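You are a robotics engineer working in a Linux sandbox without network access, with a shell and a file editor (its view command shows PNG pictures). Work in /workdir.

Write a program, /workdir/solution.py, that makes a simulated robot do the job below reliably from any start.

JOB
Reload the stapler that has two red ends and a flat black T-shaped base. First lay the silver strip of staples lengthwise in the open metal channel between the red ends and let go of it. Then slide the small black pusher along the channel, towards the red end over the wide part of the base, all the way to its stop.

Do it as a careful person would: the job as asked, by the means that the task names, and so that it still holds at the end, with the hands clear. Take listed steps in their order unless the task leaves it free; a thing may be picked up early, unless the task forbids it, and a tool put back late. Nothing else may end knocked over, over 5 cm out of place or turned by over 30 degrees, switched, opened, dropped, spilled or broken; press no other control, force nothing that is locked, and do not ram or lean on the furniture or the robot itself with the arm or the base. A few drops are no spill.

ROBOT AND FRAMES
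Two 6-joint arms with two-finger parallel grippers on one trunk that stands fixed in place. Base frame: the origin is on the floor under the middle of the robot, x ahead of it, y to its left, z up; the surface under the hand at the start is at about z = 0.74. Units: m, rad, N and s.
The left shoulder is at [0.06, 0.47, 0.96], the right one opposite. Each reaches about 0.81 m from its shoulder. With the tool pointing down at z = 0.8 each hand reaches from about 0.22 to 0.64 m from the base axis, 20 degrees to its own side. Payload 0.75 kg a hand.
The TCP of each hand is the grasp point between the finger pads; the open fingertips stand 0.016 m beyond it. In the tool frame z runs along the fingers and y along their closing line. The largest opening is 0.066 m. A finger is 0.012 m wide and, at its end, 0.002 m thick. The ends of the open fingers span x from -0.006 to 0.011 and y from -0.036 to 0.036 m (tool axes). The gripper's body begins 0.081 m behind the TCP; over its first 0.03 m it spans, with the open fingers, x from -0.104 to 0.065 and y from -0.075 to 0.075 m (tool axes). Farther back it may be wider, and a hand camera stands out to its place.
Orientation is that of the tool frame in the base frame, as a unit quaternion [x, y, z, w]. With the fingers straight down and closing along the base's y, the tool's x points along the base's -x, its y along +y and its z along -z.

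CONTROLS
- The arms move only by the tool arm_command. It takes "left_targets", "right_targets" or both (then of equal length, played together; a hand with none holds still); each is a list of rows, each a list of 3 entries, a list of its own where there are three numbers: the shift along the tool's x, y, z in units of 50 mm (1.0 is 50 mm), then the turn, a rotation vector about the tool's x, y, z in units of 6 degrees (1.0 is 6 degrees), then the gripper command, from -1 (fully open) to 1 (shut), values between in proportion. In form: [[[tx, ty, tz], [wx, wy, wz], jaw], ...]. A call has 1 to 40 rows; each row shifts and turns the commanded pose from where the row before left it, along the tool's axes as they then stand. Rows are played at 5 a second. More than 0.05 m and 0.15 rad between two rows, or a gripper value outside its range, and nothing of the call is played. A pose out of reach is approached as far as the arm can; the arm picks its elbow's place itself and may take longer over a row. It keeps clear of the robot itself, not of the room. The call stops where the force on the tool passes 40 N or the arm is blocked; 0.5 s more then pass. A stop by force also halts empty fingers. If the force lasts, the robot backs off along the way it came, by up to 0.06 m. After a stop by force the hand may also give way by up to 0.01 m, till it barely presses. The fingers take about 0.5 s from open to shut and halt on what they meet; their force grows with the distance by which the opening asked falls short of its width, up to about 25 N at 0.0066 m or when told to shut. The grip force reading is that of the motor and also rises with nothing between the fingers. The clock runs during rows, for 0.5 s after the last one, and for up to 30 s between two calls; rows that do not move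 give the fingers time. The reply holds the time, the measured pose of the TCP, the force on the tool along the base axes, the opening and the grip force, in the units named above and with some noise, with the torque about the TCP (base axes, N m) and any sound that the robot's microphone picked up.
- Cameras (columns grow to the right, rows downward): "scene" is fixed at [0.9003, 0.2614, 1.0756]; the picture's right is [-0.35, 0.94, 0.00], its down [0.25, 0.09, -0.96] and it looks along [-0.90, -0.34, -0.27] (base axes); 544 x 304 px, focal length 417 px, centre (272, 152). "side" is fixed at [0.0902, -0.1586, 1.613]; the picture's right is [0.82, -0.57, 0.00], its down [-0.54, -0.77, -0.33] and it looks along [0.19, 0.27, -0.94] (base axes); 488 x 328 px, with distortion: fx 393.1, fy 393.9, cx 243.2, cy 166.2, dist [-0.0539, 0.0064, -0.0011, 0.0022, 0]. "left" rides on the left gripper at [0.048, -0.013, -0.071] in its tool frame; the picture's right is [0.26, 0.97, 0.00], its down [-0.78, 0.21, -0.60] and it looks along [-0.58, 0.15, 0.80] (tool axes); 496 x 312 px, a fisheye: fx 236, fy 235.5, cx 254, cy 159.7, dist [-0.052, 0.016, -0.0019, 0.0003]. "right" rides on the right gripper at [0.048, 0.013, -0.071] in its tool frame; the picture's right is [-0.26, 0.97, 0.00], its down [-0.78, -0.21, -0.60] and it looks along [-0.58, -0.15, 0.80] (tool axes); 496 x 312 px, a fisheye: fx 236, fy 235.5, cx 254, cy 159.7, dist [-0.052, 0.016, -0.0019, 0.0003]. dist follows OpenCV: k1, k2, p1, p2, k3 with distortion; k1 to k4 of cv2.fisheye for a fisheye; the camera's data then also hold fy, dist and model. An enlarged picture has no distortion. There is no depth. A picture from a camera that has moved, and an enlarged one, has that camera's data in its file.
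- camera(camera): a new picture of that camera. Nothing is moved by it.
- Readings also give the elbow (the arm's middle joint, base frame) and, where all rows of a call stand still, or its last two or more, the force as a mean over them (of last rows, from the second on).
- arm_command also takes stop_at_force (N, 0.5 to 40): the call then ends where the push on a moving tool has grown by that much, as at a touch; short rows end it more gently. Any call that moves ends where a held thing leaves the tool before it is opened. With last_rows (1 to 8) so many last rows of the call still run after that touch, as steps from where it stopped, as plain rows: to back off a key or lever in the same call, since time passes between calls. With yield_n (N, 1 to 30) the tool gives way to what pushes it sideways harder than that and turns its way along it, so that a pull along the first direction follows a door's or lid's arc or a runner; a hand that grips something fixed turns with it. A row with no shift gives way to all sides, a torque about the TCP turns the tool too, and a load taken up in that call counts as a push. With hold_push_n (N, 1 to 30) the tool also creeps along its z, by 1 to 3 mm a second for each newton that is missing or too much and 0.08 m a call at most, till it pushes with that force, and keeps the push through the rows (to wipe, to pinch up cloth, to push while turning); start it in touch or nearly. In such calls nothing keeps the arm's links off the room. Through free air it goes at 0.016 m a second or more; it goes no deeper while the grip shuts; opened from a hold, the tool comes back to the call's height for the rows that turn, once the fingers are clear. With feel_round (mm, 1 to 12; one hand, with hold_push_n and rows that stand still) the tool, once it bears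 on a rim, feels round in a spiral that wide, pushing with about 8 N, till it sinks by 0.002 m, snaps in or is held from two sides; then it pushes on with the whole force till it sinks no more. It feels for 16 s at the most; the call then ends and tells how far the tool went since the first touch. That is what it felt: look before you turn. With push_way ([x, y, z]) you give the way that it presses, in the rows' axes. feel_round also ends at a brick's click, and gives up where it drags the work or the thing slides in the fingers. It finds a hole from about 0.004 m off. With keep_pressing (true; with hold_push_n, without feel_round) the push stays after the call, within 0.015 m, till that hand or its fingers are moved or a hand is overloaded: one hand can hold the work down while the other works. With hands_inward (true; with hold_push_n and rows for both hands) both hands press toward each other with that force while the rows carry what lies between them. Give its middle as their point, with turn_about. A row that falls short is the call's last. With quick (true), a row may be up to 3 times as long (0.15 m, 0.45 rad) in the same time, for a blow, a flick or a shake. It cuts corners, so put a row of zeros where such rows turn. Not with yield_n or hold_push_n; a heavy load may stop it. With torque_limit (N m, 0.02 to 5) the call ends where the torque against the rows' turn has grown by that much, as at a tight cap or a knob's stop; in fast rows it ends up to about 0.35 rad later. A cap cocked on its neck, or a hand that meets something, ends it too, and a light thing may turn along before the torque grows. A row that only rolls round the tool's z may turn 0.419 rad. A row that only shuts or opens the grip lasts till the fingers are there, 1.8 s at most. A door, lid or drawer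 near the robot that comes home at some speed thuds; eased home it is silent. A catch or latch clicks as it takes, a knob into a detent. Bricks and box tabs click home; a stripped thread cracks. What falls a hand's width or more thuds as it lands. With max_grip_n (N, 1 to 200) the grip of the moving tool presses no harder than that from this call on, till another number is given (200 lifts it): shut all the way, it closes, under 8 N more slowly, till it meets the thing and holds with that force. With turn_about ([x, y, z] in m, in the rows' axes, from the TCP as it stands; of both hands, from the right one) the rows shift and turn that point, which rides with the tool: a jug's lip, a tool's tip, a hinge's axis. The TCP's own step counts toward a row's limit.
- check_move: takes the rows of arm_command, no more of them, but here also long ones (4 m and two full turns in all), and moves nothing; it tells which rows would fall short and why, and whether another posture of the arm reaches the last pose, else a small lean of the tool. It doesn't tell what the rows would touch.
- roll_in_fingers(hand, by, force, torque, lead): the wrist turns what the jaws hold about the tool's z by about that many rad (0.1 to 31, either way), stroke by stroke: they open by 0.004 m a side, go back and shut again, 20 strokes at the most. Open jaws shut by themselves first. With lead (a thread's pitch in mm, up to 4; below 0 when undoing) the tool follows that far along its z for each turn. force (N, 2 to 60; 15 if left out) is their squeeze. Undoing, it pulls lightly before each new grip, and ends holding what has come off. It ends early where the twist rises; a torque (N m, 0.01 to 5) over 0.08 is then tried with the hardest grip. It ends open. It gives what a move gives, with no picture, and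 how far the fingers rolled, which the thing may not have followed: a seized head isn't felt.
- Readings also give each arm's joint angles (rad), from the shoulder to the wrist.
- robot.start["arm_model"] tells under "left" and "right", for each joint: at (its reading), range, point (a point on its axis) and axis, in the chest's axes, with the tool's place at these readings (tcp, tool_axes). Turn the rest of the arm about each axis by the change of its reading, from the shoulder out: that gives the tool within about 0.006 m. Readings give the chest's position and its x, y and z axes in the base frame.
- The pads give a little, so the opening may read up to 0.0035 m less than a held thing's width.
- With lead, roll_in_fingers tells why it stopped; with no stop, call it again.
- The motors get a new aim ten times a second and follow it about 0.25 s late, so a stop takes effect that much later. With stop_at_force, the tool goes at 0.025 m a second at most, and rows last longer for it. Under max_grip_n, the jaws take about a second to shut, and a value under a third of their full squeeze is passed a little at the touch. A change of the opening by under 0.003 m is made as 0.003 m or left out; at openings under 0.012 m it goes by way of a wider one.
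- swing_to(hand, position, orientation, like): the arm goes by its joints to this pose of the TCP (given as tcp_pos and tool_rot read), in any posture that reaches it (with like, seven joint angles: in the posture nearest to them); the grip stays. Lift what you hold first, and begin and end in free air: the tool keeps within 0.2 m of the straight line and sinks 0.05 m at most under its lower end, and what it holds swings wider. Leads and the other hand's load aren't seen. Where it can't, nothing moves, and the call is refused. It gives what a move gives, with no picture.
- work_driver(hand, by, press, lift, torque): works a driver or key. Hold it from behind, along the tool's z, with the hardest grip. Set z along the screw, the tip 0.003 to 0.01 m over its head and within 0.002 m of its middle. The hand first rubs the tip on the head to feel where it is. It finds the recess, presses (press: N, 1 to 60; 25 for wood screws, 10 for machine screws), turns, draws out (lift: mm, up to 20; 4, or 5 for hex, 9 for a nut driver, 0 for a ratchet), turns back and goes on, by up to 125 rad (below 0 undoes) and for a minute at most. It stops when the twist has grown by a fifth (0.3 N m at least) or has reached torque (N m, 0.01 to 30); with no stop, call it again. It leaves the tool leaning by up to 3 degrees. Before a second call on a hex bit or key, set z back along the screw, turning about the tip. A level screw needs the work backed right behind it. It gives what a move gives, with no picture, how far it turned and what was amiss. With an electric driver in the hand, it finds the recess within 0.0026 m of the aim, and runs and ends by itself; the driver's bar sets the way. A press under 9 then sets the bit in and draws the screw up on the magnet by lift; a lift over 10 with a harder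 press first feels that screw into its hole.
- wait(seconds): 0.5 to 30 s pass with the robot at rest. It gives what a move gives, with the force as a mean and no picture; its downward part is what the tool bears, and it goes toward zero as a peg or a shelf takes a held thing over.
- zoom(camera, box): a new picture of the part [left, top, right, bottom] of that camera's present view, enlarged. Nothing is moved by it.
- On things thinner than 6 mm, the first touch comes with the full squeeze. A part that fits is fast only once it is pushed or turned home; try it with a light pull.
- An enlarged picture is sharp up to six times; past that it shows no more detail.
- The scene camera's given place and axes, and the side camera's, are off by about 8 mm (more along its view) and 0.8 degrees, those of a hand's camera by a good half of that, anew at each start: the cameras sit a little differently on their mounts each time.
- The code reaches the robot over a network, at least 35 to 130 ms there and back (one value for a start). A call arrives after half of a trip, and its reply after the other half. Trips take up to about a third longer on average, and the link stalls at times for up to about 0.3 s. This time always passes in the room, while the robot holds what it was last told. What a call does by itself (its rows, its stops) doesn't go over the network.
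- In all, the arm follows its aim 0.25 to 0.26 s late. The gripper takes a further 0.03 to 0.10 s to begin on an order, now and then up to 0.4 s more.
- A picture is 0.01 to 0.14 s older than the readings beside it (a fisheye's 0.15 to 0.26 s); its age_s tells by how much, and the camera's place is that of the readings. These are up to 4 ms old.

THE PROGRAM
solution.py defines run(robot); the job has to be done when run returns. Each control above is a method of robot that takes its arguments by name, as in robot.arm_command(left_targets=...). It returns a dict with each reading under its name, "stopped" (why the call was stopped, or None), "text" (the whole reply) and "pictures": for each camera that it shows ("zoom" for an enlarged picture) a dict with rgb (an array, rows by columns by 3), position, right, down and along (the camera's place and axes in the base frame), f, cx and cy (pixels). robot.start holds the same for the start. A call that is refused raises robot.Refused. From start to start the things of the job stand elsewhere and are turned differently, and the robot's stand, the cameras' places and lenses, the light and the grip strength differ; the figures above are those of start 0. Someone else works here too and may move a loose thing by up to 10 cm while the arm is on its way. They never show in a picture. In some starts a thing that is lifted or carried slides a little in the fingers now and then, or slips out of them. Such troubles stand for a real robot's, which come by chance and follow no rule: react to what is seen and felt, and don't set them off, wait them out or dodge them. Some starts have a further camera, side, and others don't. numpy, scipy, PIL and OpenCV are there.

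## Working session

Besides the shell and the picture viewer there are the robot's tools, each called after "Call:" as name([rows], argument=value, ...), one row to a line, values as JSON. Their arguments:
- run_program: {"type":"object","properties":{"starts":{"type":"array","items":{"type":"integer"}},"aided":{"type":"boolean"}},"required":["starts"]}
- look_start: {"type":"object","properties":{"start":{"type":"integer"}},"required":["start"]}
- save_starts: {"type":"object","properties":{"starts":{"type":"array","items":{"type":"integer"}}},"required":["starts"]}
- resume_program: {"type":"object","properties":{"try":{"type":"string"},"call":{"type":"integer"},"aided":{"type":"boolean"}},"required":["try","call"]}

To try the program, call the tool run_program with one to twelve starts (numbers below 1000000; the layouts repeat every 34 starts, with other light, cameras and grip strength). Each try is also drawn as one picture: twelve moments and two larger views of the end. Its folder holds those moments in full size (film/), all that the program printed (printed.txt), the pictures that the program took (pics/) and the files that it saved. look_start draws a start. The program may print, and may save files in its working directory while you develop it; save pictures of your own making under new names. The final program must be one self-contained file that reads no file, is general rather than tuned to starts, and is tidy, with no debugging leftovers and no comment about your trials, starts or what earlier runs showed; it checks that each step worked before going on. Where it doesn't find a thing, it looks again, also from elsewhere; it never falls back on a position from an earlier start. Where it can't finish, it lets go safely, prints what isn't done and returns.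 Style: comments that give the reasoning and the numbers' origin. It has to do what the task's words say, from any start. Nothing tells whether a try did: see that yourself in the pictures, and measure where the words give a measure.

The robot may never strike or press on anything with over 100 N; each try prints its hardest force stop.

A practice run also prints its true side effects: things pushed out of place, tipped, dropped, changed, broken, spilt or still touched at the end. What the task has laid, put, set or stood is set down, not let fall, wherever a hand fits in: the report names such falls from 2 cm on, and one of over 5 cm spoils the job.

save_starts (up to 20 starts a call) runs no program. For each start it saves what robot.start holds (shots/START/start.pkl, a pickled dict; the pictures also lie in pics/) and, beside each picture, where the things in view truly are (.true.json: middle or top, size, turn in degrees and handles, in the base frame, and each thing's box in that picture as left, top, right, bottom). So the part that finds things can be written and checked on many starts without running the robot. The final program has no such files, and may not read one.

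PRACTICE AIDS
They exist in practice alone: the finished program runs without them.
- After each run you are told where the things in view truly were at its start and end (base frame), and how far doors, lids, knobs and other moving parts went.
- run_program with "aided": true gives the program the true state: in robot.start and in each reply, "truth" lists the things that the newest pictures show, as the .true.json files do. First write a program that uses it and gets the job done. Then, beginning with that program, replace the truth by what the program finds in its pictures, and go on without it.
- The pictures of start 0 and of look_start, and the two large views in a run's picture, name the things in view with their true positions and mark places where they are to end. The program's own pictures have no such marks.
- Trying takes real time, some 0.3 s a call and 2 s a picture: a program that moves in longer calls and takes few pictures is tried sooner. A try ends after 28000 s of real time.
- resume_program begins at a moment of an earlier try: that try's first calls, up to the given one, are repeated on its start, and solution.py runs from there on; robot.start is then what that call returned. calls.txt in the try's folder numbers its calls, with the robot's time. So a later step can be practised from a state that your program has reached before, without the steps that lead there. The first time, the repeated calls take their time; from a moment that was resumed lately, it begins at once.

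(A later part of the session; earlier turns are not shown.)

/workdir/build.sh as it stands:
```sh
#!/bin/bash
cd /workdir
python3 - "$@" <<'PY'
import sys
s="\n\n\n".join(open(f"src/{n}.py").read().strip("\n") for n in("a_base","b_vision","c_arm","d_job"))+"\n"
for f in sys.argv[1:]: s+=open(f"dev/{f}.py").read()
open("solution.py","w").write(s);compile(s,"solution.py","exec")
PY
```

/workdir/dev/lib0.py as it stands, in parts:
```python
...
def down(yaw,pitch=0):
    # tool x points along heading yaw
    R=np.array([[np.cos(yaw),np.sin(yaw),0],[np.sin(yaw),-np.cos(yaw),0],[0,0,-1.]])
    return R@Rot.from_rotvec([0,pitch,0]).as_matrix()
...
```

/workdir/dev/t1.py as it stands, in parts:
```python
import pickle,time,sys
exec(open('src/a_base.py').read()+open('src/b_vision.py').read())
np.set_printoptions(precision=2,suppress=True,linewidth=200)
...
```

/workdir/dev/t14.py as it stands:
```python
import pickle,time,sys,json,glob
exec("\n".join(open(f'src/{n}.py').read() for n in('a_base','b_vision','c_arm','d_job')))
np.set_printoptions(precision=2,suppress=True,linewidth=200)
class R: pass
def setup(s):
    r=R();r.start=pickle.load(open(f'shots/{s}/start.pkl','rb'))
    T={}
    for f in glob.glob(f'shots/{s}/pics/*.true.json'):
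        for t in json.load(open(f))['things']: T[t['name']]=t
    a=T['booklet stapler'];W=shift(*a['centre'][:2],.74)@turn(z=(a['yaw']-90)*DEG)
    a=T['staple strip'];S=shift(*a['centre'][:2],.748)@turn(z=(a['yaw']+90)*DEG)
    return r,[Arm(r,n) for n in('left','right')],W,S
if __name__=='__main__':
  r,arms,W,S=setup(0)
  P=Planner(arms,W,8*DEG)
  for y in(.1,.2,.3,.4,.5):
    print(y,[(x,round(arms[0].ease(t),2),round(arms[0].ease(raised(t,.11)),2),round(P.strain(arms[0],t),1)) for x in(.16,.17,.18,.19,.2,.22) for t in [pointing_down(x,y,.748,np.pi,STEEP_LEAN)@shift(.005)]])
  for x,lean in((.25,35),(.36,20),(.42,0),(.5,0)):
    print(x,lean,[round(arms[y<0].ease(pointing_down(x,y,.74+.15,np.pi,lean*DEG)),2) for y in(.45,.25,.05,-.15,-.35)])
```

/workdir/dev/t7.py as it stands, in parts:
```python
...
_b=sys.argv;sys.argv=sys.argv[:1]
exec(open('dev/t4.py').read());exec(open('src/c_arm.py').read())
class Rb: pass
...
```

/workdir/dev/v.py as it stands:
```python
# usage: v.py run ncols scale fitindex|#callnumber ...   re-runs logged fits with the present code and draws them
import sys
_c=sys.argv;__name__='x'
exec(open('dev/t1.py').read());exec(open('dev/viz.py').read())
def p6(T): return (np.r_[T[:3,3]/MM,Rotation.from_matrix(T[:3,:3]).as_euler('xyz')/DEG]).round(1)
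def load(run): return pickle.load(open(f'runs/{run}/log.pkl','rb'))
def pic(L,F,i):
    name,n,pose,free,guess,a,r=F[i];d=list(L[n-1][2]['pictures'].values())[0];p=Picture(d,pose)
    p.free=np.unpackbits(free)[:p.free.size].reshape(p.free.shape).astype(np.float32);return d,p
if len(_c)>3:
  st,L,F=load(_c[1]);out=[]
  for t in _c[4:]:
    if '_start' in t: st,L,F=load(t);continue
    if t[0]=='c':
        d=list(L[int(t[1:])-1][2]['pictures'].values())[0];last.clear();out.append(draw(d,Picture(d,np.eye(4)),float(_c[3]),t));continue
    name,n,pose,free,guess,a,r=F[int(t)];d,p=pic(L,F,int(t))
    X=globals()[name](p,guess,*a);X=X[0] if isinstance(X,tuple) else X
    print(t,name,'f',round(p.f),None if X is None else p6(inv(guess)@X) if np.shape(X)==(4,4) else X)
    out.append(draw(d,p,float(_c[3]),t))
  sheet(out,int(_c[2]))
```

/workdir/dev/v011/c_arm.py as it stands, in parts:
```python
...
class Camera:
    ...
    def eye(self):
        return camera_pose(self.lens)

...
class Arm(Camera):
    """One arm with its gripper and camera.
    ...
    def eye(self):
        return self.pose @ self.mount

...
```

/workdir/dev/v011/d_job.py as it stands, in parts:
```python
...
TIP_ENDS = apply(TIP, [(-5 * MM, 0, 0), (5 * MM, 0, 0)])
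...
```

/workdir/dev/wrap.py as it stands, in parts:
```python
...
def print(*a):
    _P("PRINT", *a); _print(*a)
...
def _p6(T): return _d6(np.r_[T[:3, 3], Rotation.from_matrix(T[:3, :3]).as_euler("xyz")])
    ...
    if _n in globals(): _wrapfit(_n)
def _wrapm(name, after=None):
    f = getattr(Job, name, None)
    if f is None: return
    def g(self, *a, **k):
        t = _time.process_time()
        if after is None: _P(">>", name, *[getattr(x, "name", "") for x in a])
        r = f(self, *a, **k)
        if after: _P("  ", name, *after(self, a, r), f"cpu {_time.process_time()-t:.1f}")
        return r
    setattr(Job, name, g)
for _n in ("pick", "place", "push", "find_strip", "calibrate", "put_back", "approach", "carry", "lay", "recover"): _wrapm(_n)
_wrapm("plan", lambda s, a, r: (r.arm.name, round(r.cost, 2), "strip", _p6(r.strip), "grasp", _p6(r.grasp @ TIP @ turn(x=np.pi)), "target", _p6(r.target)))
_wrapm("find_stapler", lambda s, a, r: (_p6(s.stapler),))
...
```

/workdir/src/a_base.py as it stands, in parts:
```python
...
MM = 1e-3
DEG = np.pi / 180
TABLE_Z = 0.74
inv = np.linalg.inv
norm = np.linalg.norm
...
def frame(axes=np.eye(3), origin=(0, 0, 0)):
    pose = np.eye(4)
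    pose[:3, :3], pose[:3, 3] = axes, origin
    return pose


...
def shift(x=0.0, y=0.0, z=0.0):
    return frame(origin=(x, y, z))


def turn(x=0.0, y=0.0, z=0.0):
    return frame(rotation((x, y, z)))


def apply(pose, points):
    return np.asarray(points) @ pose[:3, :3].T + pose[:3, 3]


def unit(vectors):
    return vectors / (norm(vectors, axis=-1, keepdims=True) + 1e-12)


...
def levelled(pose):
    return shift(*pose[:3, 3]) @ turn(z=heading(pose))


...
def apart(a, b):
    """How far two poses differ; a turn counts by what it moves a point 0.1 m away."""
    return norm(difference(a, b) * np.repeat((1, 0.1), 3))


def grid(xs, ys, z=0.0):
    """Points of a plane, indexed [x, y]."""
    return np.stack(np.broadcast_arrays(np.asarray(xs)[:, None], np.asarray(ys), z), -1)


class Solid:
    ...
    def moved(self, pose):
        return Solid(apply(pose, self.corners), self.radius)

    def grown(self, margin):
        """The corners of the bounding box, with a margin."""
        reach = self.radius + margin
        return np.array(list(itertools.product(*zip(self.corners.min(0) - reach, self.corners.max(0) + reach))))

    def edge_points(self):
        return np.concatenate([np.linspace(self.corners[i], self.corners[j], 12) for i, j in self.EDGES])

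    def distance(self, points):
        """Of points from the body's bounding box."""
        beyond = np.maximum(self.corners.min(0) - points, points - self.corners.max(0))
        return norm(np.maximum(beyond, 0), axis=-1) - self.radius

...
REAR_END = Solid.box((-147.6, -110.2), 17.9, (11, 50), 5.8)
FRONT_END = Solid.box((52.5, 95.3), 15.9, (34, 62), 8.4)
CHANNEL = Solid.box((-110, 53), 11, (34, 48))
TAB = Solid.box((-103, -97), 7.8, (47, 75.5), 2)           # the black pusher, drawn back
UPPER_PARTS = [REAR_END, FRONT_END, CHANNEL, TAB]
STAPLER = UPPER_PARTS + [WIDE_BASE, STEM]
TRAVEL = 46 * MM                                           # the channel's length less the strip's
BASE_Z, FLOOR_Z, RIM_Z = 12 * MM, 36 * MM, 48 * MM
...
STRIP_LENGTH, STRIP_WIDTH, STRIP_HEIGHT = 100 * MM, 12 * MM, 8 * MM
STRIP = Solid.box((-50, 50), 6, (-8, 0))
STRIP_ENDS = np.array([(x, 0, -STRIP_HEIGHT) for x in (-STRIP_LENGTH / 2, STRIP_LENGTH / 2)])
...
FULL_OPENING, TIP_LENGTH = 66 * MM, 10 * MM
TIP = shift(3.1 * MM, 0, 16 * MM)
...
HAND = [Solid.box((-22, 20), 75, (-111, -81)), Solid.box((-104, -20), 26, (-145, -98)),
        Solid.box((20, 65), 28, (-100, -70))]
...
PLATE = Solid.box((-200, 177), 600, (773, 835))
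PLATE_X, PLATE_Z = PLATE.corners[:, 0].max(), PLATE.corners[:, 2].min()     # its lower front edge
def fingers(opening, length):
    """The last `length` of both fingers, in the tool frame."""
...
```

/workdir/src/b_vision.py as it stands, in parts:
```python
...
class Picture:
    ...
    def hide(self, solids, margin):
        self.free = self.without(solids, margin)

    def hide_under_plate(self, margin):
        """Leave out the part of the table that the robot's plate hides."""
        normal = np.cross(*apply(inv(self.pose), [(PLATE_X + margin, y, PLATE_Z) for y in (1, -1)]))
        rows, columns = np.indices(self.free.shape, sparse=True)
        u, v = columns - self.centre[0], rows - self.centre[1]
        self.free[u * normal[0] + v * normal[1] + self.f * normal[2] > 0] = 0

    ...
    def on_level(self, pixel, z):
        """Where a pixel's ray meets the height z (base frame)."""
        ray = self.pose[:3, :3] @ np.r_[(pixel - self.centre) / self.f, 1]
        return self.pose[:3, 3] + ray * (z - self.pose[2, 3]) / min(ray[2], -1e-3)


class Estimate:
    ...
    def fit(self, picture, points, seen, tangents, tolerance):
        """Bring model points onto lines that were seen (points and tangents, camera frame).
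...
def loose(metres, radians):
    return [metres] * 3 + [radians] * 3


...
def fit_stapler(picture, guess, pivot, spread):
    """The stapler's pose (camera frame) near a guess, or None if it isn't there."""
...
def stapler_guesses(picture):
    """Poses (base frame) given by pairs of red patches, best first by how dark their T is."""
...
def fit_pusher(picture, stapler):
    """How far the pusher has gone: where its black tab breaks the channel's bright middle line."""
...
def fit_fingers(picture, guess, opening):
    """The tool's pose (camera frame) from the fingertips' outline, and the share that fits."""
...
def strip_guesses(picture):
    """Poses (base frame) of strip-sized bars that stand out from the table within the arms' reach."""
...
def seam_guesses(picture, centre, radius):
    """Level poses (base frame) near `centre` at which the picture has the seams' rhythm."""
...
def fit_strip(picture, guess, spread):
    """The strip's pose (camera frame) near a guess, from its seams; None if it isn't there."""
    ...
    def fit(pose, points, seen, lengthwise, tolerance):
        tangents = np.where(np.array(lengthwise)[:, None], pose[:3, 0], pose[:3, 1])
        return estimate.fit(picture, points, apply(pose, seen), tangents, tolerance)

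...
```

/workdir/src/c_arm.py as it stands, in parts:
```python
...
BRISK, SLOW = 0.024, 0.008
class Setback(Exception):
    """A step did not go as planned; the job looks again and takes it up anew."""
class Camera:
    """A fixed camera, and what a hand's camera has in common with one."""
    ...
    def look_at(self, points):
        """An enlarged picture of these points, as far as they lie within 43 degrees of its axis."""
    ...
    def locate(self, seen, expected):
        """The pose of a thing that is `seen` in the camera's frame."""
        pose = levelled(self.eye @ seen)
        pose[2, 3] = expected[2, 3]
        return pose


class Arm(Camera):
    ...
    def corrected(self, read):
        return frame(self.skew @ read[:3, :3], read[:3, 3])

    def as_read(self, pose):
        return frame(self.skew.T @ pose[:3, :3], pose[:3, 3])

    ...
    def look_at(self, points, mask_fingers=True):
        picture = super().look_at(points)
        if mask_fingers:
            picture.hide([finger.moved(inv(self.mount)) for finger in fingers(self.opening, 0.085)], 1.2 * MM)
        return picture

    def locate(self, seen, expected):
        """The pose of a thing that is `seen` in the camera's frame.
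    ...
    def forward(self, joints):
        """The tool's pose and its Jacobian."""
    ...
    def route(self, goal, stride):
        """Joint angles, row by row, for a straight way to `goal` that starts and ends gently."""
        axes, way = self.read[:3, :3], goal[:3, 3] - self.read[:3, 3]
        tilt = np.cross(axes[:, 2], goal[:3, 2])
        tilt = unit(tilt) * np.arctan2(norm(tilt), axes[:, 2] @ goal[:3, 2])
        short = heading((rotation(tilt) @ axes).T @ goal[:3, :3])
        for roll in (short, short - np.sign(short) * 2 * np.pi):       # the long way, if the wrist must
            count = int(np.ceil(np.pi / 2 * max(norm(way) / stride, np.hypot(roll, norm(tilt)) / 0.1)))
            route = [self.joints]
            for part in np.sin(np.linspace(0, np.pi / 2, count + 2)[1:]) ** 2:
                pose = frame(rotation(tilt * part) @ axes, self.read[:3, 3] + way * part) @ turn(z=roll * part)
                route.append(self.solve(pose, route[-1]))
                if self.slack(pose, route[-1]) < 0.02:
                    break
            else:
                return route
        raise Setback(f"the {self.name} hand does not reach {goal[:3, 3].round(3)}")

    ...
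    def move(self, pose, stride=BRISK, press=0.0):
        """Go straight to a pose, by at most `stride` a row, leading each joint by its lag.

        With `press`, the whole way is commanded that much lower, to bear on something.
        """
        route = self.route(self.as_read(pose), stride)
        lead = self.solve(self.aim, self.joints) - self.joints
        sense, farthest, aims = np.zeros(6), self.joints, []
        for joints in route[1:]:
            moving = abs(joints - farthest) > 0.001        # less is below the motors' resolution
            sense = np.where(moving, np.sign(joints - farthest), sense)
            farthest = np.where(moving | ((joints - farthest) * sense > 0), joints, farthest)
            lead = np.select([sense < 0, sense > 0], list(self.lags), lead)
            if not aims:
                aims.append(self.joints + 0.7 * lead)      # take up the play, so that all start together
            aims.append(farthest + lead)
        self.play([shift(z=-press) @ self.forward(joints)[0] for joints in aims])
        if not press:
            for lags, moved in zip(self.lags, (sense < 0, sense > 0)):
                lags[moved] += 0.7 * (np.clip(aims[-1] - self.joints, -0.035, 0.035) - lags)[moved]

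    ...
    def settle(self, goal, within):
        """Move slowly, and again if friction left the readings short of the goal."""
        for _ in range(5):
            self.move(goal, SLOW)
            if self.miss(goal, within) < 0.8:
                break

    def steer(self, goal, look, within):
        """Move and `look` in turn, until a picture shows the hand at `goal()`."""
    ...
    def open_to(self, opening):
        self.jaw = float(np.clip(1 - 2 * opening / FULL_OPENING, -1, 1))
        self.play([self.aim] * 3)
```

```bash
cd /workdir && cat > src/d_plan.py <<'E'
# ------------------------------------------------------------------------------ planning

HALF_TURN = turn(z=np.pi)
BITE = 6 * MM                   # of the strip's 8 mm, which keeps the fingertips off the table
GRASP_OPENING = 24 * MM         # 6 mm a side for the error of the last step down
PLATE_MARGIN = 8 * MM           # the plate's place is known by the readings only
LEANS = np.array([8, 0, 16, 24, -8, -16]) * DEG            # of the fingers, along the strip
TILTS = np.array([0, 8, -8, 16, -16, 24, -24]) * DEG       # and across it
SLIDES = np.array([0, -20, 20, -38, 38]) * MM              # from its middle
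STEEP_LEAN = 35 * DEG           # the camera looks straight down; the housing stays 3 cm over the tips
HAND_POINTS = np.concatenate([solid.edge_points() for solid in HAND + fingers(GRASP_OPENING, 0.06)])

# Where the strip is let go, in the stapler's frame.  In the channel that is midway between the
# pusher and the front end.  The fingers could not open in there, so they stop at its rim, with
# the strip entered between the walls and 1 cm over the floor.  On the wide base, one hand can
# leave the strip for the other.
IN_CHANNEL = shift(-20 * MM, 0, RIM_Z + BITE)
ON_BASE = [shift(x * MM, y * MM, BASE_Z + STRIP_HEIGHT) for x in (55, 90) for y in (-85, -60, 60, 85)]
# What the hand has to keep off.  It may come down to the channel's rim, so that is set lower.
OBSTACLES = [REAR_END, FRONT_END, TAB, CHANNEL.moved(shift(z=-4 * MM))]

# How an arm is to move the strip from the pose `strip` to `target`.  `grasp` is the tool's pose in
# the strip's frame as the jaws close, and `hold` the same once the strip has lined up with them.
# A drag has no `hold`, and its `target` is a shift in the base frame.
Plan = collections.namedtuple("Plan", "cost arm strip grasp hold target", defaults=[np.inf] + [None] * 5)


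def cheapest(*plans):
    return min(plans, key=lambda plan: plan.cost)


def pointing_down(x, y, z, yaw=0.0, lean=0.0):
    """The tool's pose with its tips at a point, its x heading `yaw` and its tips leaning that way."""
    return shift(x, y, z) @ turn(z=yaw) @ turn(x=np.pi) @ turn(y=lean) @ inv(TIP)


def raised(pose, height):
    return shift(z=height) @ pose


def before_plate(strip):
    """How far the strip lies in front of the robot's plate."""
    return apply(strip, STRIP.corners)[:, 0].min() - PLATE_X - PLATE_MARGIN


class Planner:
    """Chooses the hand and the grasp.  A cost of 1 stands for a slight drawback, 4 for a real risk."""

    def __init__(self, arms, stapler, lean):
        self.arms, self.stapler, self.lean = arms, stapler, lean

    def room(self, points, parts):
        """How far points keep from each of these parts of the stapler, and from the robot's plate."""
        at_stapler = apply(inv(self.stapler), points)
        return np.array([part.distance(at_stapler).min() for part in parts]
                        + [PLATE.distance(points).min() - PLATE_MARGIN])

    def strain(self, arm, tool):
        """The cost of a pose: 0 with ample reach and 2 cm of room, infinite with none."""
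        room = self.room(apply(tool, HAND_POINTS), OBSTACLES)
        if room.min() < 2 * MM:
            return np.inf
        # The joints need 0.13 rad to spare for making up the skew, also on the way down.
        ease = min(arm.ease(tool), arm.ease(raised(tool, 0.08)))
        return np.inf if ease < 0.13 else 10 * max(0, 0.33 - ease) + 100 * (0.02 - room).clip(0).sum()

    def is_free(self, arm, goal, margin):
        """Whether hand and strip keep this margin, or the room that they have, all the way to `goal`."""
        points = np.r_[HAND_POINTS, apply(arm.held, STRIP.edge_points())]
        try:
            poses = [arm.corrected(arm.forward(joints)[0]) for joints in arm.route(goal, BRISK)]
        except Setback:
            return False
        room = np.array([self.room(apply(pose, points), UPPER_PARTS) for pose in poses])
        return (room >= np.minimum(margin, room[0] - MM)).all()

    def grasps(self, strip, tilts=(0,)):
        """Plans without a target: for each arm and each way to hold the strip, the best way in."""
        plans = []
        for arm, slide, lean in itertools.product(self.arms, SLIDES, LEANS):
            hold = pointing_down(slide, 0, 0, 0, lean)
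            hold = raised(hold, -BITE - apply(hold, TIP_ENDS)[:, 2].min())
            best = Plan()
            for tilt, pose in itertools.product(tilts, (strip, strip @ HALF_TURN)):
                # Held in its middle, the strip hangs level; tilted jaws roll it over by as much.
                cost = 2 * abs(lean - self.lean) + 60 * abs(slide) + 36 * tilt ** 2
                if cost < best.cost:
                    grasp = shift(z=STRIP_WIDTH * abs(tilt) - BITE) @ turn(x=tilt) @ raised(hold, BITE)
                    best = cheapest(best, Plan(cost + self.strain(arm, pose @ grasp), arm, pose, grasp, hold))
            plans.append(best)
        return sorted(plans, key=lambda plan: plan.cost)

    def transfer(self, grasps, target):
        """The best of these grasps by which to bring the strip to a target."""
        best = Plan()
        for plan, pose in itertools.product(grasps, (target, target @ HALF_TURN)):
            # The camera looks along the strip's -x, and should face the base's centroid at 0.04.
            cost = plan.cost + (pose[0, 0] * (0.04 - pose[0, 3]) > 0)
            if cost < best.cost:
                cost += self.strain(plan.arm, self.stapler @ pose @ plan.hold)
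                best = cheapest(best, plan._replace(cost=cost, target=pose))
        return best

    def drag(self, strip):
        """Where to set the fingertips' lower corner on the strip, and which way to draw it."""
        best = Plan()
        for way in grid((0.03, 0.06, 0.09), (0, -0.05, 0.05, -0.1, 0.1)).reshape(-1, 3):
            swept = apply(strip, STRIP.edge_points()) + np.linspace(0.2 * way, way, 5)[:, None]
            if self.room(swept, STAPLER)[:-1].min() < 5 * MM:
                continue
            for arm, slide in itertools.product(self.arms, SLIDES):
                # It should end 5 cm before the plate, and follows best if drawn by its leading end.
                cost = (200 * max(0, 0.05 - before_plate(strip) - way[0]) + 20 * norm(way)
                        - 30 * slide * (strip[:3, 0] @ unit(way)))
                if cost < best.cost:
                    tool = pointing_down(*apply(strip, (slide, 0, 0)), np.pi, STEEP_LEAN) @ shift(TIP_LENGTH / 2)
                    cost += self.strain(arm, shift(PLATE_MARGIN) @ tool) + self.strain(arm, shift(*way) @ tool)
                    best = cheapest(best, Plan(cost, arm, strip, inv(strip) @ tool, None, shift(*way)))
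        return best

    def plan(self, strip):
        """Into the channel if one hand reaches both; else onto the base, for a second grasp.

        A strip that lies under the robot's plate, or awkwardly close to it, is dragged out first.
        """
        grasps = self.grasps(strip, TILTS)
        if before_plate(strip) < (0 if grasps[0].cost < 4 else 0.03):
            plan = self.drag(strip)
            if plan.arm:
                return plan
        plan = self.transfer(grasps, IN_CHANNEL)
        least = plan.cost - 3                              # the price of handling it twice
        for spot in ON_BASE:
            first = self.transfer([grasp for grasp in grasps if grasp.cost < least], spot)
            if first.cost < least:
                cost = first.cost + self.transfer(self.grasps(self.stapler @ spot), IN_CHANNEL).cost
                if cost < least:
                    plan, least = first, cost
        if not plan.arm:
            raise Setback("neither hand can get at the strip and bring it to the stapler")
        return plan
E
python3 - <<'E'
def sub(path, old, new):
    s=open(path).read(); assert s.count(old)==1,(path,old,s.count(old)); open(path,'w').write(s.replace(old,new))
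sub('src/c_arm.py','''        axes, way = self.read[:3, :3], goal''','''        goal = self.as_read(goal)
        axes, way = self.read[:3, :3], goal''')
sub('src/c_arm.py','self.route(self.as_read(pose), stride)','self.route(pose, stride)')
sub('build.sh','"c_arm","d_job"','"c_arm","d_plan","e_job"')
sub('dev/t14.py',"'d_job'","'d_plan'")
E
rm src/d_job.py
cat > dev/t15.py <<'E'
__name__='x';exec(open('dev/t14.py').read())
def p6(T): return None if T is None else (np.r_[T[:3,3]/MM,Rotation.from_matrix(T[:3,:3]).as_euler('xyz')/DEG]).round().astype(int).tolist()
def show(tag,W,S,arms):
    t=time.process_time()
    try: p=Planner(arms,W,8*DEG).plan(S)
    except Setback as e: return f'{tag} none {time.process_time()-t:.1f}'
    return f'{tag} {p.arm.name} {p.cost:.1f} g {p6(p.grasp@TIP@turn(x=np.pi))} t {p6(p.target)} {"DRAG" if p.hold is None else ""} {time.process_time()-t:.1f}s'
def job(a):
    r,arms,W,S=setup(a[0])
    if len(a)>1: S=shift(a[1],a[2],.748)@turn(z=a[3]*DEG)
    return show(a,W,S,arms)
import multiprocessing as mp,os
A=[(s,) for s in range(34)]+[(0,x,y,h) for x in(.17,.19,.21,.23) for y in(.13,.3) for h in(0,50,88)]
job.__module__='__main__'
with mp.Pool(os.cpu_count()) as p: print('\n'.join(p.map(job,A)))
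E
nproc; OMP_NUM_THREADS=1 timeout 550 python3 dev/t15.py
```

```text
2
(0,) left 1.9 g [0, 0, -5, 0, -16, 0] t [-20, 0, 54, 0, 0, 180]  2.9s
(1,) left 3.3 g [0, 0, -4, 0, -24, 0] t [-20, 0, 54, 0, 0, 180]  2.4s
(2,) left 2.6 g [0, 0, -4, 0, -24, 0] t [-20, 0, 54, 0, 0, 180]  3.6s
(3,) left 2.5 g [0, 0, -4, 0, -24, 0] t [-20, 0, 54, 0, 0, 180]  3.6s
(4,) left 3.3 g [0, 0, -4, 0, -24, 0] t [-20, 0, 54, 0, 0, 180]  2.2s
(5,) left 1.6 g [0, 0, -5, 0, -8, 0] t [-20, 0, 54, 0, 0, 180]  3.4s
(6,) left 1.6 g [0, 0, -5, 0, -8, 0] t [-20, 0, 54, 0, 0, 180]  2.4s
(7,) left 2.0 g [0, 0, -5, 0, -16, 0] t [-20, 0, 54, 0, 0, 180]  3.0s
(8,) left 3.3 g [0, 0, -4, 0, -24, 0] t [-20, 0, 54, 0, 0, 180]  3.0s
(9,) left 3.9 g [0, 0, -3, -8, -16, 2] t [-20, 0, 54, 0, 0, 180]  1.6s
(10,) left 2.0 g [0, 0, -5, 0, -16, 0] t [-20, 0, 54, 0, 0, 180]  2.5s
(11,) left 2.1 g [0, 0, -4, 0, -24, 0] t [-20, 0, 54, 0, 0, 180]  1.5s
(12,) left 2.0 g [0, 0, -5, 0, -16, 0] t [-20, 0, 54, 0, 0, 180]  2.6s
(13,) left 2.6 g [0, 0, -4, 0, -24, 0] t [-20, 0, 54, 0, 0, 180]  3.6s
(14,) left 0.2 g [35, 2, 3, 0, -35, 148] t [60, 0, 0, 0, 0, 0] DRAG 1.0s
(15,) left 0.6 g [0, 0, -5, 0, -8, 0] t [55, 85, 20, 0, 0, 0]  9.3s
(16,) left 2.6 g [0, 0, -4, 0, -24, 0] t [-20, 0, 54, 0, 0, 180]  3.5s
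(17,) left 1.9 g [0, 0, -5, 0, -16, 0] t [-20, 0, 54, 0, 0, 180]  2.9s
(18,) left 1.9 g [0, 0, -5, 0, -16, 0] t [-20, 0, 54, 0, 0, 180]  3.6s
(19,) left 2.5 g [0, 0, -4, 0, -24, 0] t [-20, 0, 54, 0, 0, 180]  3.6s
(20,) left 2.8 g [0, 0, -3, 8, -16, -2] t [-20, 0, 54, 0, 0, 180]  1.6s
(21,) left 2.2 g [0, 0, -4, 0, -24, 0] t [-20, 0, 54, 0, 0, 180]  1.3s
(22,) left 2.0 g [0, 0, -5, 0, -16, 0] t [-20, 0, 54, 0, 0, 180]  2.7s
(23,) left 2.0 g [0, 0, -5, 0, -16, 0] t [-20, 0, 54, 0, 0, 180]  3.2s
(24,) left 0.9 g [0, 0, -5, 0, -8, 0] t [55, 85, 20, 0, 0, 0]  10.1s
(25,) left 4.1 g [0, 0, -2, -9, -24, 4] t [-20, 0, 54, 0, 0, 180]  1.8s
(26,) left 1.9 g [0, 0, -5, 0, -16, 0] t [-20, 0, 54, 0, 0, 180]  2.6s
(27,) left 1.6 g [0, 0, -5, 0, -8, 0] t [-20, 0, 54, 0, 0, 180]  3.0s
(28,) left 1.9 g [0, 0, -5, 0, -16, 0] t [-20, 0, 54, 0, 0, 180]  3.4s
(29,) left 2.0 g [0, 0, -5, 0, -16, 0] t [-20, 0, 54, 0, 0, 180]  2.5s
(30,) left 3.3 g [0, 0, -4, 0, -24, 0] t [-20, 0, 54, 0, 0, 180]  3.9s
(31,) left 2.0 g [0, 0, -5, 0, -16, 0] t [-20, 0, 54, 0, 0, 180]  2.8s
(32,) left 0.6 g [0, 0, -5, 0, -8, 0] t [55, 85, 20, 0, 0, 0]  9.5s
(33,) left 2.0 g [0, 0, -5, 0, -16, 0] t [-20, 0, 54, 0, 0, 180]  3.3s
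(0, 0.17, 0.13, 0) left 5.7 g [34, 0, 3, 0, -35, 180] t [90, 0, 0, 0, 0, 0] DRAG 0.3s
(0, 0.17, 0.13, 50) left 3.8 g [35, 3, 3, 0, -35, 130] t [90, 50, 0, 0, 0, 0] DRAG 0.3s
(0, 0.17, 0.13, 88) none 0.6
(0, 0.17, 0.3, 0) left 5.7 g [34, 0, 3, 0, -35, 180] t [90, 0, 0, 0, 0, 0] DRAG 0.4s
(0, 0.17, 0.3, 50) left 3.8 g [35, 3, 3, 0, -35, 130] t [90, 50, 0, 0, 0, 0] DRAG 0.4s
(0, 0.17, 0.3, 88) none 1.0
(0, 0.19, 0.13, 0) left 1.7 g [34, 0, 3, 0, -35, 180] t [90, 0, 0, 0, 0, 0] DRAG 0.5s
(0, 0.19, 0.13, 50) left 1.0 g [35, 3, 3, 0, -35, 130] t [90, 50, 0, 0, 0, 0] DRAG 0.4s
(0, 0.19, 0.13, 88) left 1.5 g [38, 4, 3, 0, -35, 92] t [60, 50, 0, 0, 0, 0] DRAG 0.4s
(0, 0.19, 0.3, 0) left 1.7 g [34, 0, 3, 0, -35, 180] t [90, 0, 0, 0, 0, 0] DRAG 0.7s
(0, 0.19, 0.3, 50) left 1.0 g [35, 3, 3, 0, -35, 130] t [90, 50, 0, 0, 0, 0] DRAG 0.4s
(0, 0.19, 0.3, 88) left 1.5 g [38, 4, 3, 0, -35, 92] t [60, 50, 0, 0, 0, 0] DRAG 0.7s
(0, 0.21, 0.13, 0) left 1.0 g [34, 0, 3, 0, -35, 180] t [90, 0, 0, 0, 0, 0] DRAG 0.8s
(0, 0.21, 0.13, 50) left 0.8 g [35, 3, 3, 0, -35, 130] t [60, 50, 0, 0, 0, 0] DRAG 0.6s
(0, 0.21, 0.13, 88) left 1.5 g [38, 4, 3, 0, -35, 92] t [30, 100, 0, 0, 0, 0] DRAG 0.8s
(0, 0.21, 0.3, 0) left 0.7 g [34, 0, 3, 0, -35, 180] t [90, 0, 0, 0, 0, 0] DRAG 1.0s
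(0, 0.21, 0.3, 50) left 0.8 g [35, 3, 3, 0, -35, 130] t [60, 50, 0, 0, 0, 0] DRAG 0.6s
(0, 0.21, 0.3, 88) left 0.7 g [38, 4, 3, 0, -35, 92] t [30, 50, 0, 0, 0, 0] DRAG 0.9s
(0, 0.23, 0.13, 0) left 0.2 g [34, 0, 3, 0, -35, 180] t [60, 0, 0, 0, 0, 0] DRAG 1.2s
(0, 0.23, 0.13, 50) left 3.0 g [0, 0, -2, -9, -24, 4] t [-20, 0, 54, 0, 0, 180]  1.0s
(0, 0.23, 0.13, 88) left 5.2 g [0, 0, -4, -8, -8, 1] t [-20, 0, 54, 0, 0, 180]  1.3s
(0, 0.23, 0.3, 0) left 0.1 g [34, 0, 3, 0, -35, 180] t [60, 0, 0, 0, 0, 0] DRAG 1.5s
(0, 0.23, 0.3, 50) left 3.0 g [0, 0, -2, -9, -24, 4] t [-20, 0, 54, 0, 0, 180]  1.1s
(0, 0.23, 0.3, 88) left 5.2 g [0, 0, -4, -8, -8, 1] t [-20, 0, 54, 0, 0, 180]  1.6s
```

```bash
cd /workdir && grep -h " plan " runs/011*/out.txt | sed 's/  */ /g' | cut -c1-150 | head -8
python3 - <<'E'
def sub(path, old, new):
    s=open(path).read(); assert s.count(old)==1,(path,old,s.count(old)); open(path,'w').write(s.replace(old,new))
sub('src/d_plan.py','''        A strip that lies under the robot's plate, or awkwardly close to it, is dragged out first.
''','''        A strip that lies too close to the robot's plate for a good grasp is dragged out first.
''')
sub('src/d_plan.py','if before_plate(strip) < (0 if grasps[0].cost < 4 else 0.03):','if grasps[0].cost > 4 and before_plate(strip) < 0.04:')
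E
cat > src/e_job.py <<'E'
# ------------------------------------------------------------------------------ the job

CLEAR_Z = TABLE_Z + 0.14        # fingertips over the robot's plate and all that is on the table
# How far a thing may be from where it is expected: on arrival, and after a short move.
ROUGHLY, CLOSELY = loose(15 * MM, 4 * DEG), loose(4 * MM, 1.5 * DEG)
MOST_STEPS, MOST_SETBACKS = 40, 14      # the job takes 4 steps if nothing goes amiss


class Job:
    """The steps of the job.

    `stapler` and `strip` are their poses as last seen.  While a hand holds the strip, `errand`
    is the plan that it follows and `taken_at` the reading at which it closed.  `loaded` and
    `closed` tell whether the last look showed the strip in the channel and the pusher at its stop.
    """

    def __init__(self, robot):
        self.arms = [Arm(robot, side) for side in ("left", "right")]
        self.cameras = [Camera(robot, name) for name in ("scene", "side") if name in robot.start["pictures"]]
        self.uncalibrated = list(self.arms)
        self.stapler = self.strip = self.errand = self.taken_at = None
        self.loaded = self.closed = False
        self.setbacks = self.setbacks_in_hand = 0

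    @property
    def variant(self):
        """Varies the viewpoints as setbacks recur, in case glare or a shadow is to blame."""
        return (0, 1, -1, 2)[self.setbacks // 2 % 4]

    @property
    def planner(self):
        # Leaning a little brings the camera over the strip.
        return Planner(self.arms, self.stapler, (1 + self.variant) * 8 * DEG)

    # ---- getting about

    def rise(self, arm):
        height = CLEAR_Z - (arm.pose @ TIP)[2, 3]
        if height > 0.015:
            arm.move(raised(arm.pose, height))

    def park(self, arm, yaw=np.pi):
        """Out to its own side, where it neither hides the things nor meets the other hand."""
        pose = pointing_down(0.33, 0.45 if arm.name == "left" else -0.45, TABLE_Z + 0.2, yaw)
        if apart(arm.read, pose) > 0.02:
            self.rise(arm)
            arm.skew = np.eye(3)
            arm.move(pose)

    def hover(self, arm, pose):
        """Bring an empty hand to a pose, over everything, with the other hand out of the way."""
        for other in self.arms:
            if other is not arm:
                self.park(other)
        if apart(arm.pose, pose) > 0.03:
            self.rise(arm)
            height = CLEAR_Z - (pose @ TIP)[2, 3]
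            if height > 0.03:
                arm.move(raised(pose, height))
        arm.move(pose)

    def calibrate(self, arm):
        """Find where the camera sits on the hand; it takes a light ground behind both fingers."""
        fits = []
        for yaw in np.array([180, 145, 215, 110, 250]) * DEG:
            self.park(arm, yaw)
            corners = np.concatenate([finger.grown(8 * MM) for finger in fingers(arm.opening, 0.012)])
            picture = arm.look_at(apply(arm.pose, corners), mask_fingers=False)
            fits.append(fit_fingers(picture, inv(arm.mount), arm.opening))
            if fits[-1][1] > 0.92:
                break
        tool, share = max(fits, key=lambda fit: fit[1])
        if share < 0.7:
            raise Setback(f"the {arm.name} camera does not make out its fingers")
        arm.mount = inv(tool)

    # ---- finding the things

    def viewpoints(self, near):
        """The fixed cameras, then the hands' cameras over all the table, beginning near a pose."""
        yield from self.cameras
        if self.errand:
            yield self.errand.arm
            return
        # Each view covers about 0.25 m.  Near the robot the hand leans, to look down by the plate.
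        poses = [pointing_down(x, y, CLEAR_Z + 0.01, np.pi, lean)
                 for x, lean in ((0.25, STEEP_LEAN), (0.36, STEEP_LEAN / 2), (0.42, 0))
                 for y in (0.25, 0.05, -0.15, 0.45, -0.35)]
        if near is not None:
            poses.sort(key=lambda pose: norm(pose[:3, 3] - near[:3, 3]))
        for pose in poses:
            arm = self.arms[int(pose[1, 3] < 0)]
            self.hover(arm, pose)
            yield arm

    def view_stapler(self, camera, guess, margin):
        corners = np.concatenate([solid.grown(margin) for solid in STAPLER])
        return camera.look_at(apply(guess, corners))

    def find_stapler(self):
        last_seen = [] if self.stapler is None else [self.stapler]
        for camera in self.viewpoints(self.stapler):
            for guess in stapler_guesses(camera.overview()) + last_seen:
                picture = self.view_stapler(camera, guess, 0.02)
                expected = inv(picture.pose) @ guess
                seen = fit_stapler(picture, expected, expected, ROUGHLY)
                if seen is not None:
                    self.stapler = camera.locate(seen, guess)
                    return
        raise Setback("the stapler is nowhere to be seen")

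    def see_stapler(self, arm, spread=CLOSELY):
        """Take the stapler's pose, and that of a held strip, from the hand's camera."""
        picture = self.view_stapler(arm, self.stapler, 2 * spread[0])
        if arm.held is not None:
            self.see_held(arm)
            picture.hide([STRIP.moved(inv(arm.mount) @ arm.held)], 1.5 * MM)
        seen = fit_stapler(picture, inv(picture.pose) @ self.stapler, inv(arm.mount), spread)
        if seen is None:
            raise Setback("the stapler is not where it was")
        self.stapler = arm.locate(seen, self.stapler)

    def from_channel(self, point):
        """How far a point is from the channel, as seen from above."""
        return CHANNEL.distance(apply(inv(self.stapler), point) * (1, 1, 0) + (0, 0, RIM_Z))

    def seek_strip(self, camera, centre, radius):
        """The strip's pose in the camera's frame, if it lies within `radius` of a point."""
        reach = np.array([-1, 1]) * (radius + STRIP_LENGTH / 2)
        picture = camera.look_at(centre + grid(reach, reach).reshape(-1, 3))
        picture.hide_under_plate()
        # It lies on the table or on the base, or, near the channel, also up there.
        heights = (BASE_Z, RIM_Z) if self.from_channel(centre) < radius + 0.03 else (BASE_Z,)
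        for height in heights:
            for guess in seam_guesses(picture, np.r_[centre[:2], TABLE_Z + height], radius):
                seen = fit_strip(picture, inv(picture.pose) @ guess, ROUGHLY)
                if seen is not None:
                    return seen
        return None

    def find_strip(self):
        """Search everywhere.  Only its seams, in an enlarged picture, tell the strip from other bars."""
        for camera in self.viewpoints(self.strip):
            overview = camera.overview()
            places = [(guess[:3, 3], 0.025) for guess in strip_guesses(overview)]
            if camera in self.arms:
                places.insert(0, (overview.on_level(overview.centre, TABLE_Z), 0.13))
            for centre, radius in places:
                seen = self.seek_strip(camera, centre, radius)
                if seen is not None:
                    self.strip = levelled(camera.eye @ seen)
                    self.strip[2, 3] = max(self.strip[2, 3], TABLE_Z + STRIP_HEIGHT)
                    return
        raise Setback("the strip of staples is nowhere to be seen")

    def see_strip(self, arm):
        picture = arm.look_at(apply(self.strip, STRIP.grown(0.016)))
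        picture.hide_under_plate()
        seen = fit_strip(picture, inv(picture.pose) @ self.strip, CLOSELY)
        if seen is None:
            raise Setback("the strip is not where it was")
        self.strip = arm.locate(seen, self.strip)

    def see_held(self, arm):
        """The strip may slide in the fingers, or pivot between their tips.

        Where glare hides its seams, the opening still tells that it is there, as last seen.
        """
        if not arm.gripping:
            raise Setback(f"the fingers, {arm.opening / MM:.0f} mm apart, do not hold the strip")
        picture = arm.look_at(apply(arm.pose @ arm.held, STRIP.grown(0.016)))
        for pitch in np.array([0, -15, 15, -30, 30]) * DEG:
            guess = inv(arm.mount) @ TIP @ turn(y=pitch) @ inv(TIP) @ arm.held
            seen = fit_strip(picture, guess, (6 * MM, MM, 2 * MM, 2 * DEG, 6 * DEG, 2 * DEG))
            if seen is not None:
                arm.held = arm.mount @ seen
                return

    # ---- moving the strip

    def approach(self):
        """Bring a hand over the strip, and return the plan by which it is to move it."""
        for _ in range(4):
            plan = self.planner.plan(self.strip)
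            arm = plan.arm
            self.hover(arm, raised(plan.strip, 0.11 + 0.01 * abs(self.variant)) @ plan.grasp)
            # First within the cameras' error, then as far as someone may have moved it.
            for radius in (0.04, 0.12):
                seen = self.seek_strip(arm, plan.strip[:3, 3], radius)
                if seen is not None:
                    break
            else:
                raise Setback("the strip is not where it was")
            if (arm.eye @ seen)[:3, 0] @ plan.strip[:3, 0] < 0:
                seen = seen @ HALF_TURN
            self.strip = arm.locate(seen, plan.strip)
            if self.planner.still_suits(plan, self.strip):
                return plan
        raise Setback("the strip does not keep still")

    def drag(self, plan):
        """Draw the strip away from the robot's plate, with the shut fingers resting on it."""
        arm = plan.arm

        def off(out, height):
            return shift(out, 0, height) @ self.strip @ plan.grasp

        arm.steer(lambda: off(0.03, 0.05), self.see_strip, (12, 12, 12))
        arm.open_to(0)
        # Any nearer, the fingers would hide the strip.
        arm.steer(lambda: off(0.02, 0.012), self.see_strip, (5, 5, 5))
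        arm.settle(off(0, 0.004), (2, 2, 3))
        for pose in (off(0, 0), plan.target @ off(0, 0)):
            arm.move(pose, SLOW, press=2.5 * MM)           # 8 N, as the arm gives 1 mm to 3 N
        self.strip = plan.target @ self.strip
        arm.move(off(0, 0.03), SLOW)
        self.let_go(arm)

    def pick(self, plan):
        """Come down on the strip in three steps, looking after each; grip it and lift it."""
        arm = plan.arm

        def above(height):
            return lambda: raised(self.strip, height) @ plan.grasp

        arm.steer(above(0.05), self.see_strip, (12, 12, 12))
        arm.open_to(GRASP_OPENING)
        arm.steer(above(0.014), self.see_strip, (5, 2.5, 4))
        arm.steer(above(0), self.see_strip, (6, 3, 1.3))
        self.errand, self.taken_at, self.setbacks_in_hand = plan, arm.read, 0
        arm.held = inv(arm.pose) @ self.strip
        arm.held[1, 3] = 0                                 # the jaws centre it
        arm.open_to(0)
        if not arm.gripping:
            raise Setback("the fingers missed the strip")
        if before_plate(self.strip) < 0:
            # Out from under the plate first, midway between it and the table.
            arm.move(shift(0.01 - before_plate(self.strip), 0, 0.013) @ arm.pose, SLOW)
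        lifted = raised(arm.pose, 0.04)                    # over the base and the other things, 3 cm high
        arm.steer(lambda: lifted, self.see_held, (15, 15, 7))

    def carry(self, arm, goal):
        """Bring the held strip over the place that it has at the tool's pose `goal`.

        It stays low for as long as the way is free, so that it does not fall far if it slips.
        """
        def height(pose):
            return apply(pose @ arm.held, STRIP_ENDS)[:, 2].min() - self.stapler[2, 3]

        way = (goal @ arm.held - arm.pose @ arm.held)[:3, 3] * (1, 1, 0)
        for rest in np.arange(0.06, norm(way), 0.025):
            low = shift(*-rest * unit(way)) @ raised(goal, height(arm.pose) - height(goal))
            if self.planner.is_free(arm, low, 0.03):       # twice the error of the stapler's place
                arm.move(low)
                break
        # Just over the pusher, over it with room to spare, and over the robot's plate.
        for level in (0.078, 0.095, 0.12):
            arm.move(raised(arm.pose, level - height(arm.pose)), 2 * SLOW)
            high = raised(goal, level - height(goal))
            if self.planner.is_free(arm, high, 0.012):
                break
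        arm.move(high)

    def place(self, arm, target):
        """Carry the strip to a target in the stapler's frame and let go of it there."""
        def over(height):
            tool = self.stapler @ target @ inv(arm.held)
            if target[2, 3] > RIM_Z:
                # However deep the strip now sits in the fingers, it is they that stop at the rim.
                height += RIM_Z - apply(inv(self.stapler) @ tool, TIP_ENDS)[:, 2].min()
            return raised(tool, height)

        self.carry(arm, over(0))
        self.see_stapler(arm, ROUGHLY)
        arm.steer(lambda: over(25 * MM), self.see_stapler, (6, 4, 4))
        if target[2, 3] > RIM_Z:
            # Both ends are lined up to under half of the 3 mm of play before they enter.
            arm.steer(lambda: over(9 * MM), self.see_stapler, (6, 1.3, 3))
            arm.steer(lambda: over(0.5 * MM), self.see_stapler, (8, 2.2, 1.8))
        else:
            arm.steer(lambda: over(1.5 * MM), self.see_held, (10, 10, 2))
        self.let_go(arm)

    def put_back(self, arm):
        """Lower the held strip to where it was taken from."""
        back = raised(arm.corrected(self.taken_at), 2 * MM)
        back = shift(max(0, -before_plate(back @ arm.held))) @ back
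        self.carry(arm, back)
        arm.move(back, SLOW)

    def let_go(self, arm):
        """Open by 2 mm a side, which keeps off the channel's walls; rise, and only then open wide."""
        if arm.held is not None:
            self.strip, arm.held, self.errand = arm.pose @ arm.held, None, None
        if arm.jaw == 1:
            arm.open_to(max(arm.opening, STRIP_WIDTH) + 4 * MM)
        self.rise(arm)
        if arm.jaw > -1:
            arm.open_to(FULL_OPENING)

    # ---- the pusher

    def behind_tab(self, travel, height=0.0):
        """The tool's pose with the fingertips' leading corner on the tab's back, at that travel.

        They meet it halfway up, 1 cm over the rear end.  The fingers widen by 20 degrees towards
        the hand, so they lean by a little more, and the tips touch first.
        """
        back = TAB.corners[:, 0].min() - TAB.radius + travel
        return self.stapler @ pointing_down(back - 5.5 * MM, 0, 60 * MM + height, np.pi, -24 * DEG)

    def inspect(self):
        """Look into the channel; returns the hand that looked and the pusher's travel."""
        overlook = self.stapler @ pointing_down(0.02 * self.variant - 0.09, 0, 0.14, np.pi)
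        arm = max(self.arms, key=lambda arm: min(arm.ease(overlook), arm.ease(self.behind_tab(TRAVEL))))
        self.hover(arm, overlook)
        self.see_stapler(arm, ROUGHLY)
        picture = arm.look_at(apply(self.stapler, CHANNEL.grown(0.012)))
        stapler = inv(picture.pose) @ self.stapler
        travel = fit_pusher(picture, stapler)
        self.loaded = False
        # The strip may lie midway, at the front end or at the pusher.
        for x in IN_CHANNEL[0, 3] + np.array([0, 0.02, -0.02]):
            seen = fit_strip(picture, stapler @ shift(x, 0, FLOOR_Z + STRIP_HEIGHT),
                             (12 * MM, 3 * MM, 8 * MM, DEG, 4 * DEG, 2 * DEG))
            if seen is not None:
                self.strip = picture.pose @ seen
                # An end that rides on a wall would be 12 mm too high.
                ends = apply(inv(stapler) @ seen, STRIP_ENDS)
                self.loaded = bool((abs(ends[:, 1:] - (0, FLOOR_Z)) < 6 * MM).all())
                break
        self.closed = self.loaded and travel is not None and travel > TRAVEL - 2 * MM
        return arm, travel

    def push(self, arm, travel):
        """Come down 12 mm behind the tab and slide it to its stop, aiming 2 mm beyond."""
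        if travel is None:
            raise Setback("the pusher does not show")
        arm.open_to(4 * MM)                                # both tips bear on the 16 mm wide tab
        arm.steer(lambda: self.behind_tab(travel - 0.015, 0.03), self.see_stapler, (5, 5, 5))
        arm.steer(lambda: self.behind_tab(travel - 0.012), self.see_stapler, (5, 2, 3))
        arm.steer(lambda: self.behind_tab(TRAVEL + 2 * MM), self.see_stapler, (3, 4, 4))
        arm.move(self.behind_tab(TRAVEL - 0.012, 0.005), SLOW)
        self.let_go(arm)

    # ---- the whole

    def advance(self, lost):
        """Do the next step, as the things now stand.  If `lost`, look for them first."""
        while self.uncalibrated:
            self.calibrate(self.uncalibrated[0])
            del self.uncalibrated[0]
        if lost or self.errand:
            self.find_stapler()
        if self.errand:
            self.place(self.errand.arm, self.errand.target)
            return
        if self.strip is None or lost and self.from_channel(self.strip[:3, 3]) > 0.03:
            self.find_strip()
        if self.from_channel(self.strip[:3, 3]) <= 0.03:
            arm, travel = self.inspect()
            if self.loaded:
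                if not self.closed:
                    self.push(arm, travel)
                return
            seen = self.seek_strip(arm, self.strip[:3, 3], 0.1)
            if seen is None:
                self.find_strip()
            else:
                self.strip = arm.eye @ seen
        plan = self.approach()
        if plan.hold is None:
            self.drag(plan)
        else:
            self.pick(plan)

    def recover(self, give_up=False):
        """Get the hands clear after a setback; a strip that is still held gets three tries."""
        for arm in self.arms:
            if arm.held is not None and arm.gripping:
                self.setbacks_in_hand += 1
                if self.setbacks_in_hand < 3 and not give_up:
                    continue
                self.put_back(arm)
            self.let_go(arm)


def run(robot):
    job = Job(robot)
    lost = True
    for _ in range(MOST_STEPS):
        try:
            if lost:
                job.recover()
            job.advance(lost)
            lost = False
        except (Setback, robot.Refused) as setback:
            print("Setback:", setback)
            job.setbacks, lost = job.setbacks + 1, True
        if job.closed or job.setbacks == MOST_SETBACKS:
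            break
    try:
        job.recover(give_up=True)
        for arm in job.arms:
            job.park(arm)
    except (Setback, robot.Refused) as setback:
        print("The hands are not clear:", setback)
    if job.closed:
        print("Done: the strip lies in the channel and the pusher is at its stop.")
    elif job.loaded:
        print("Not done: the strip lies in the channel, but the pusher is not at its stop.")
    else:
        print("Not done: the strip is not in the channel, and the pusher is not at its stop.")
E
python3 - <<'E'
def sub(path, old, new):
    s=open(path).read(); assert s.count(old)==1,(path,old,s.count(old)); open(path,'w').write(s.replace(old,new))
sub('src/b_vision.py','def hide_under_plate(self, margin):','def hide_under_plate(self):')
sub('src/b_vision.py','(PLATE_X + margin, y, PLATE_Z)','(PLATE_X, y, PLATE_Z)')
open('src/d_plan.py','a').write('''
    def still_suits(self, plan, strip):
        """Whether a plan holds for the strip as a closer look shows it."""
        then, now = (self.strain(plan.arm, pose @ plan.grasp) for pose in (plan.strip, strip))
        return apart(plan.strip, strip) < 0.03 and now <= then + 1
''')
sub('dev/wrap.py','''"carry", "lay", "recover")''','''"carry", "drag", "recover", "let_go")''')
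sub('dev/wrap.py','''def _wrapm(name, after=None):
    f = getattr(Job, name, None)''','''def _wrapm(name, after=None, Job=Job):
    f = getattr(Job, name, None)''')
sub('dev/wrap.py','''"target", _p6(r.target)))''','''"target", _p6(r.target)), Planner)
_wrapm("is_free", lambda s, a, r: (_p6(inv(s.stapler) @ a[1] @ a[0].held), r), Planner)
_wrapm("open_to", lambda s, a, r: (a[0], s.opening), Arm)''')
E
./build.sh wrap && python3 - <<'E'
# check the sign of the plate mask on a logged picture
import sys;sys.argv=['x']
exec(open('/workdir/dev/v.py').read())
st,L,F=load('011_start26');out=[]
for i,f in enumerate(F):
    if f[0]=='fit_strip' and f[6] is not None and len(out)<9:
        d,p=pic(L,F,i);p.hide_under_plate();im=np.array(d['rgb']).copy();im[p.free<.5,0]=200
        out.append(cv2.resize(im,(400,300)))
while len(out)%3: out.append(out[0]*0)
cv2.imwrite('dev/m1.png',np.vstack([np.hstack(out[i:i+3]) for i in range(0,len(out),3)])[...,::-1])
E
```

```text
 plan left 0.99 strip [340.4 178.3 748. 0. 0. 80.5] grasp [ 0. 0. -4.2 -0. -24. 0. ] target [-20. 0. 44. 0. 0. 180.] cpu 1.1
 plan left 0.56 strip [ 243.5 190.4 750.3 0. 0. -154. ] grasp [ 0. 0. -4.2 -0. -24. 0. ] target [-20. 0. 44. 0. 0. 180.] cpu 0.5
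 plan left 0.98 strip [262.1 279.6 755.9 0. 0. -92.8] grasp [ 0. 0.2 -3.2 -8.3 -15.8 2.3] target [-20. 0. 44. 0. 0. 180.] cpu 0.7
 plan left 0.28 strip [347.9 252.4 756. 0. 0. 83. ] grasp [ 0. 0. -4.8 -0. -16. 0. ] target [-20. 0. 44. 0. 0. 180.] cpu 1.1
 plan left 0.56 strip [ 345.1 261.5 748. 0. 0. -168.9] grasp [ 0. 0. -4.2 -0. -24. 0. ] target [-20. 0. 44. 0. 0. 180.] cpu 1.0
 plan left 0.67 strip [ 282.7 296.1 748. 0. 0. -166. ] grasp [ 0. 0. -4.2 -0. -24. 0. ] target [-20. 0. 44. 0. 0. 180.] cpu 0.8
 plan left 2.39 strip [ 251.2 160.1 748. 0. 0. -106.4] grasp [ 0. 0.3 -2.5 -8.7 -23.8 3.5] target [-20. 0. 44. 0. 0. 180.] cpu 0.6
 plan left 0.28 strip [279.2 328.4 752.3 0. 0. 178.5] grasp [ 0. 0. -4.8 -0. -16. 0. ] target [-20. 0. 44. 0. 0. 180.] cpu 0.8
```

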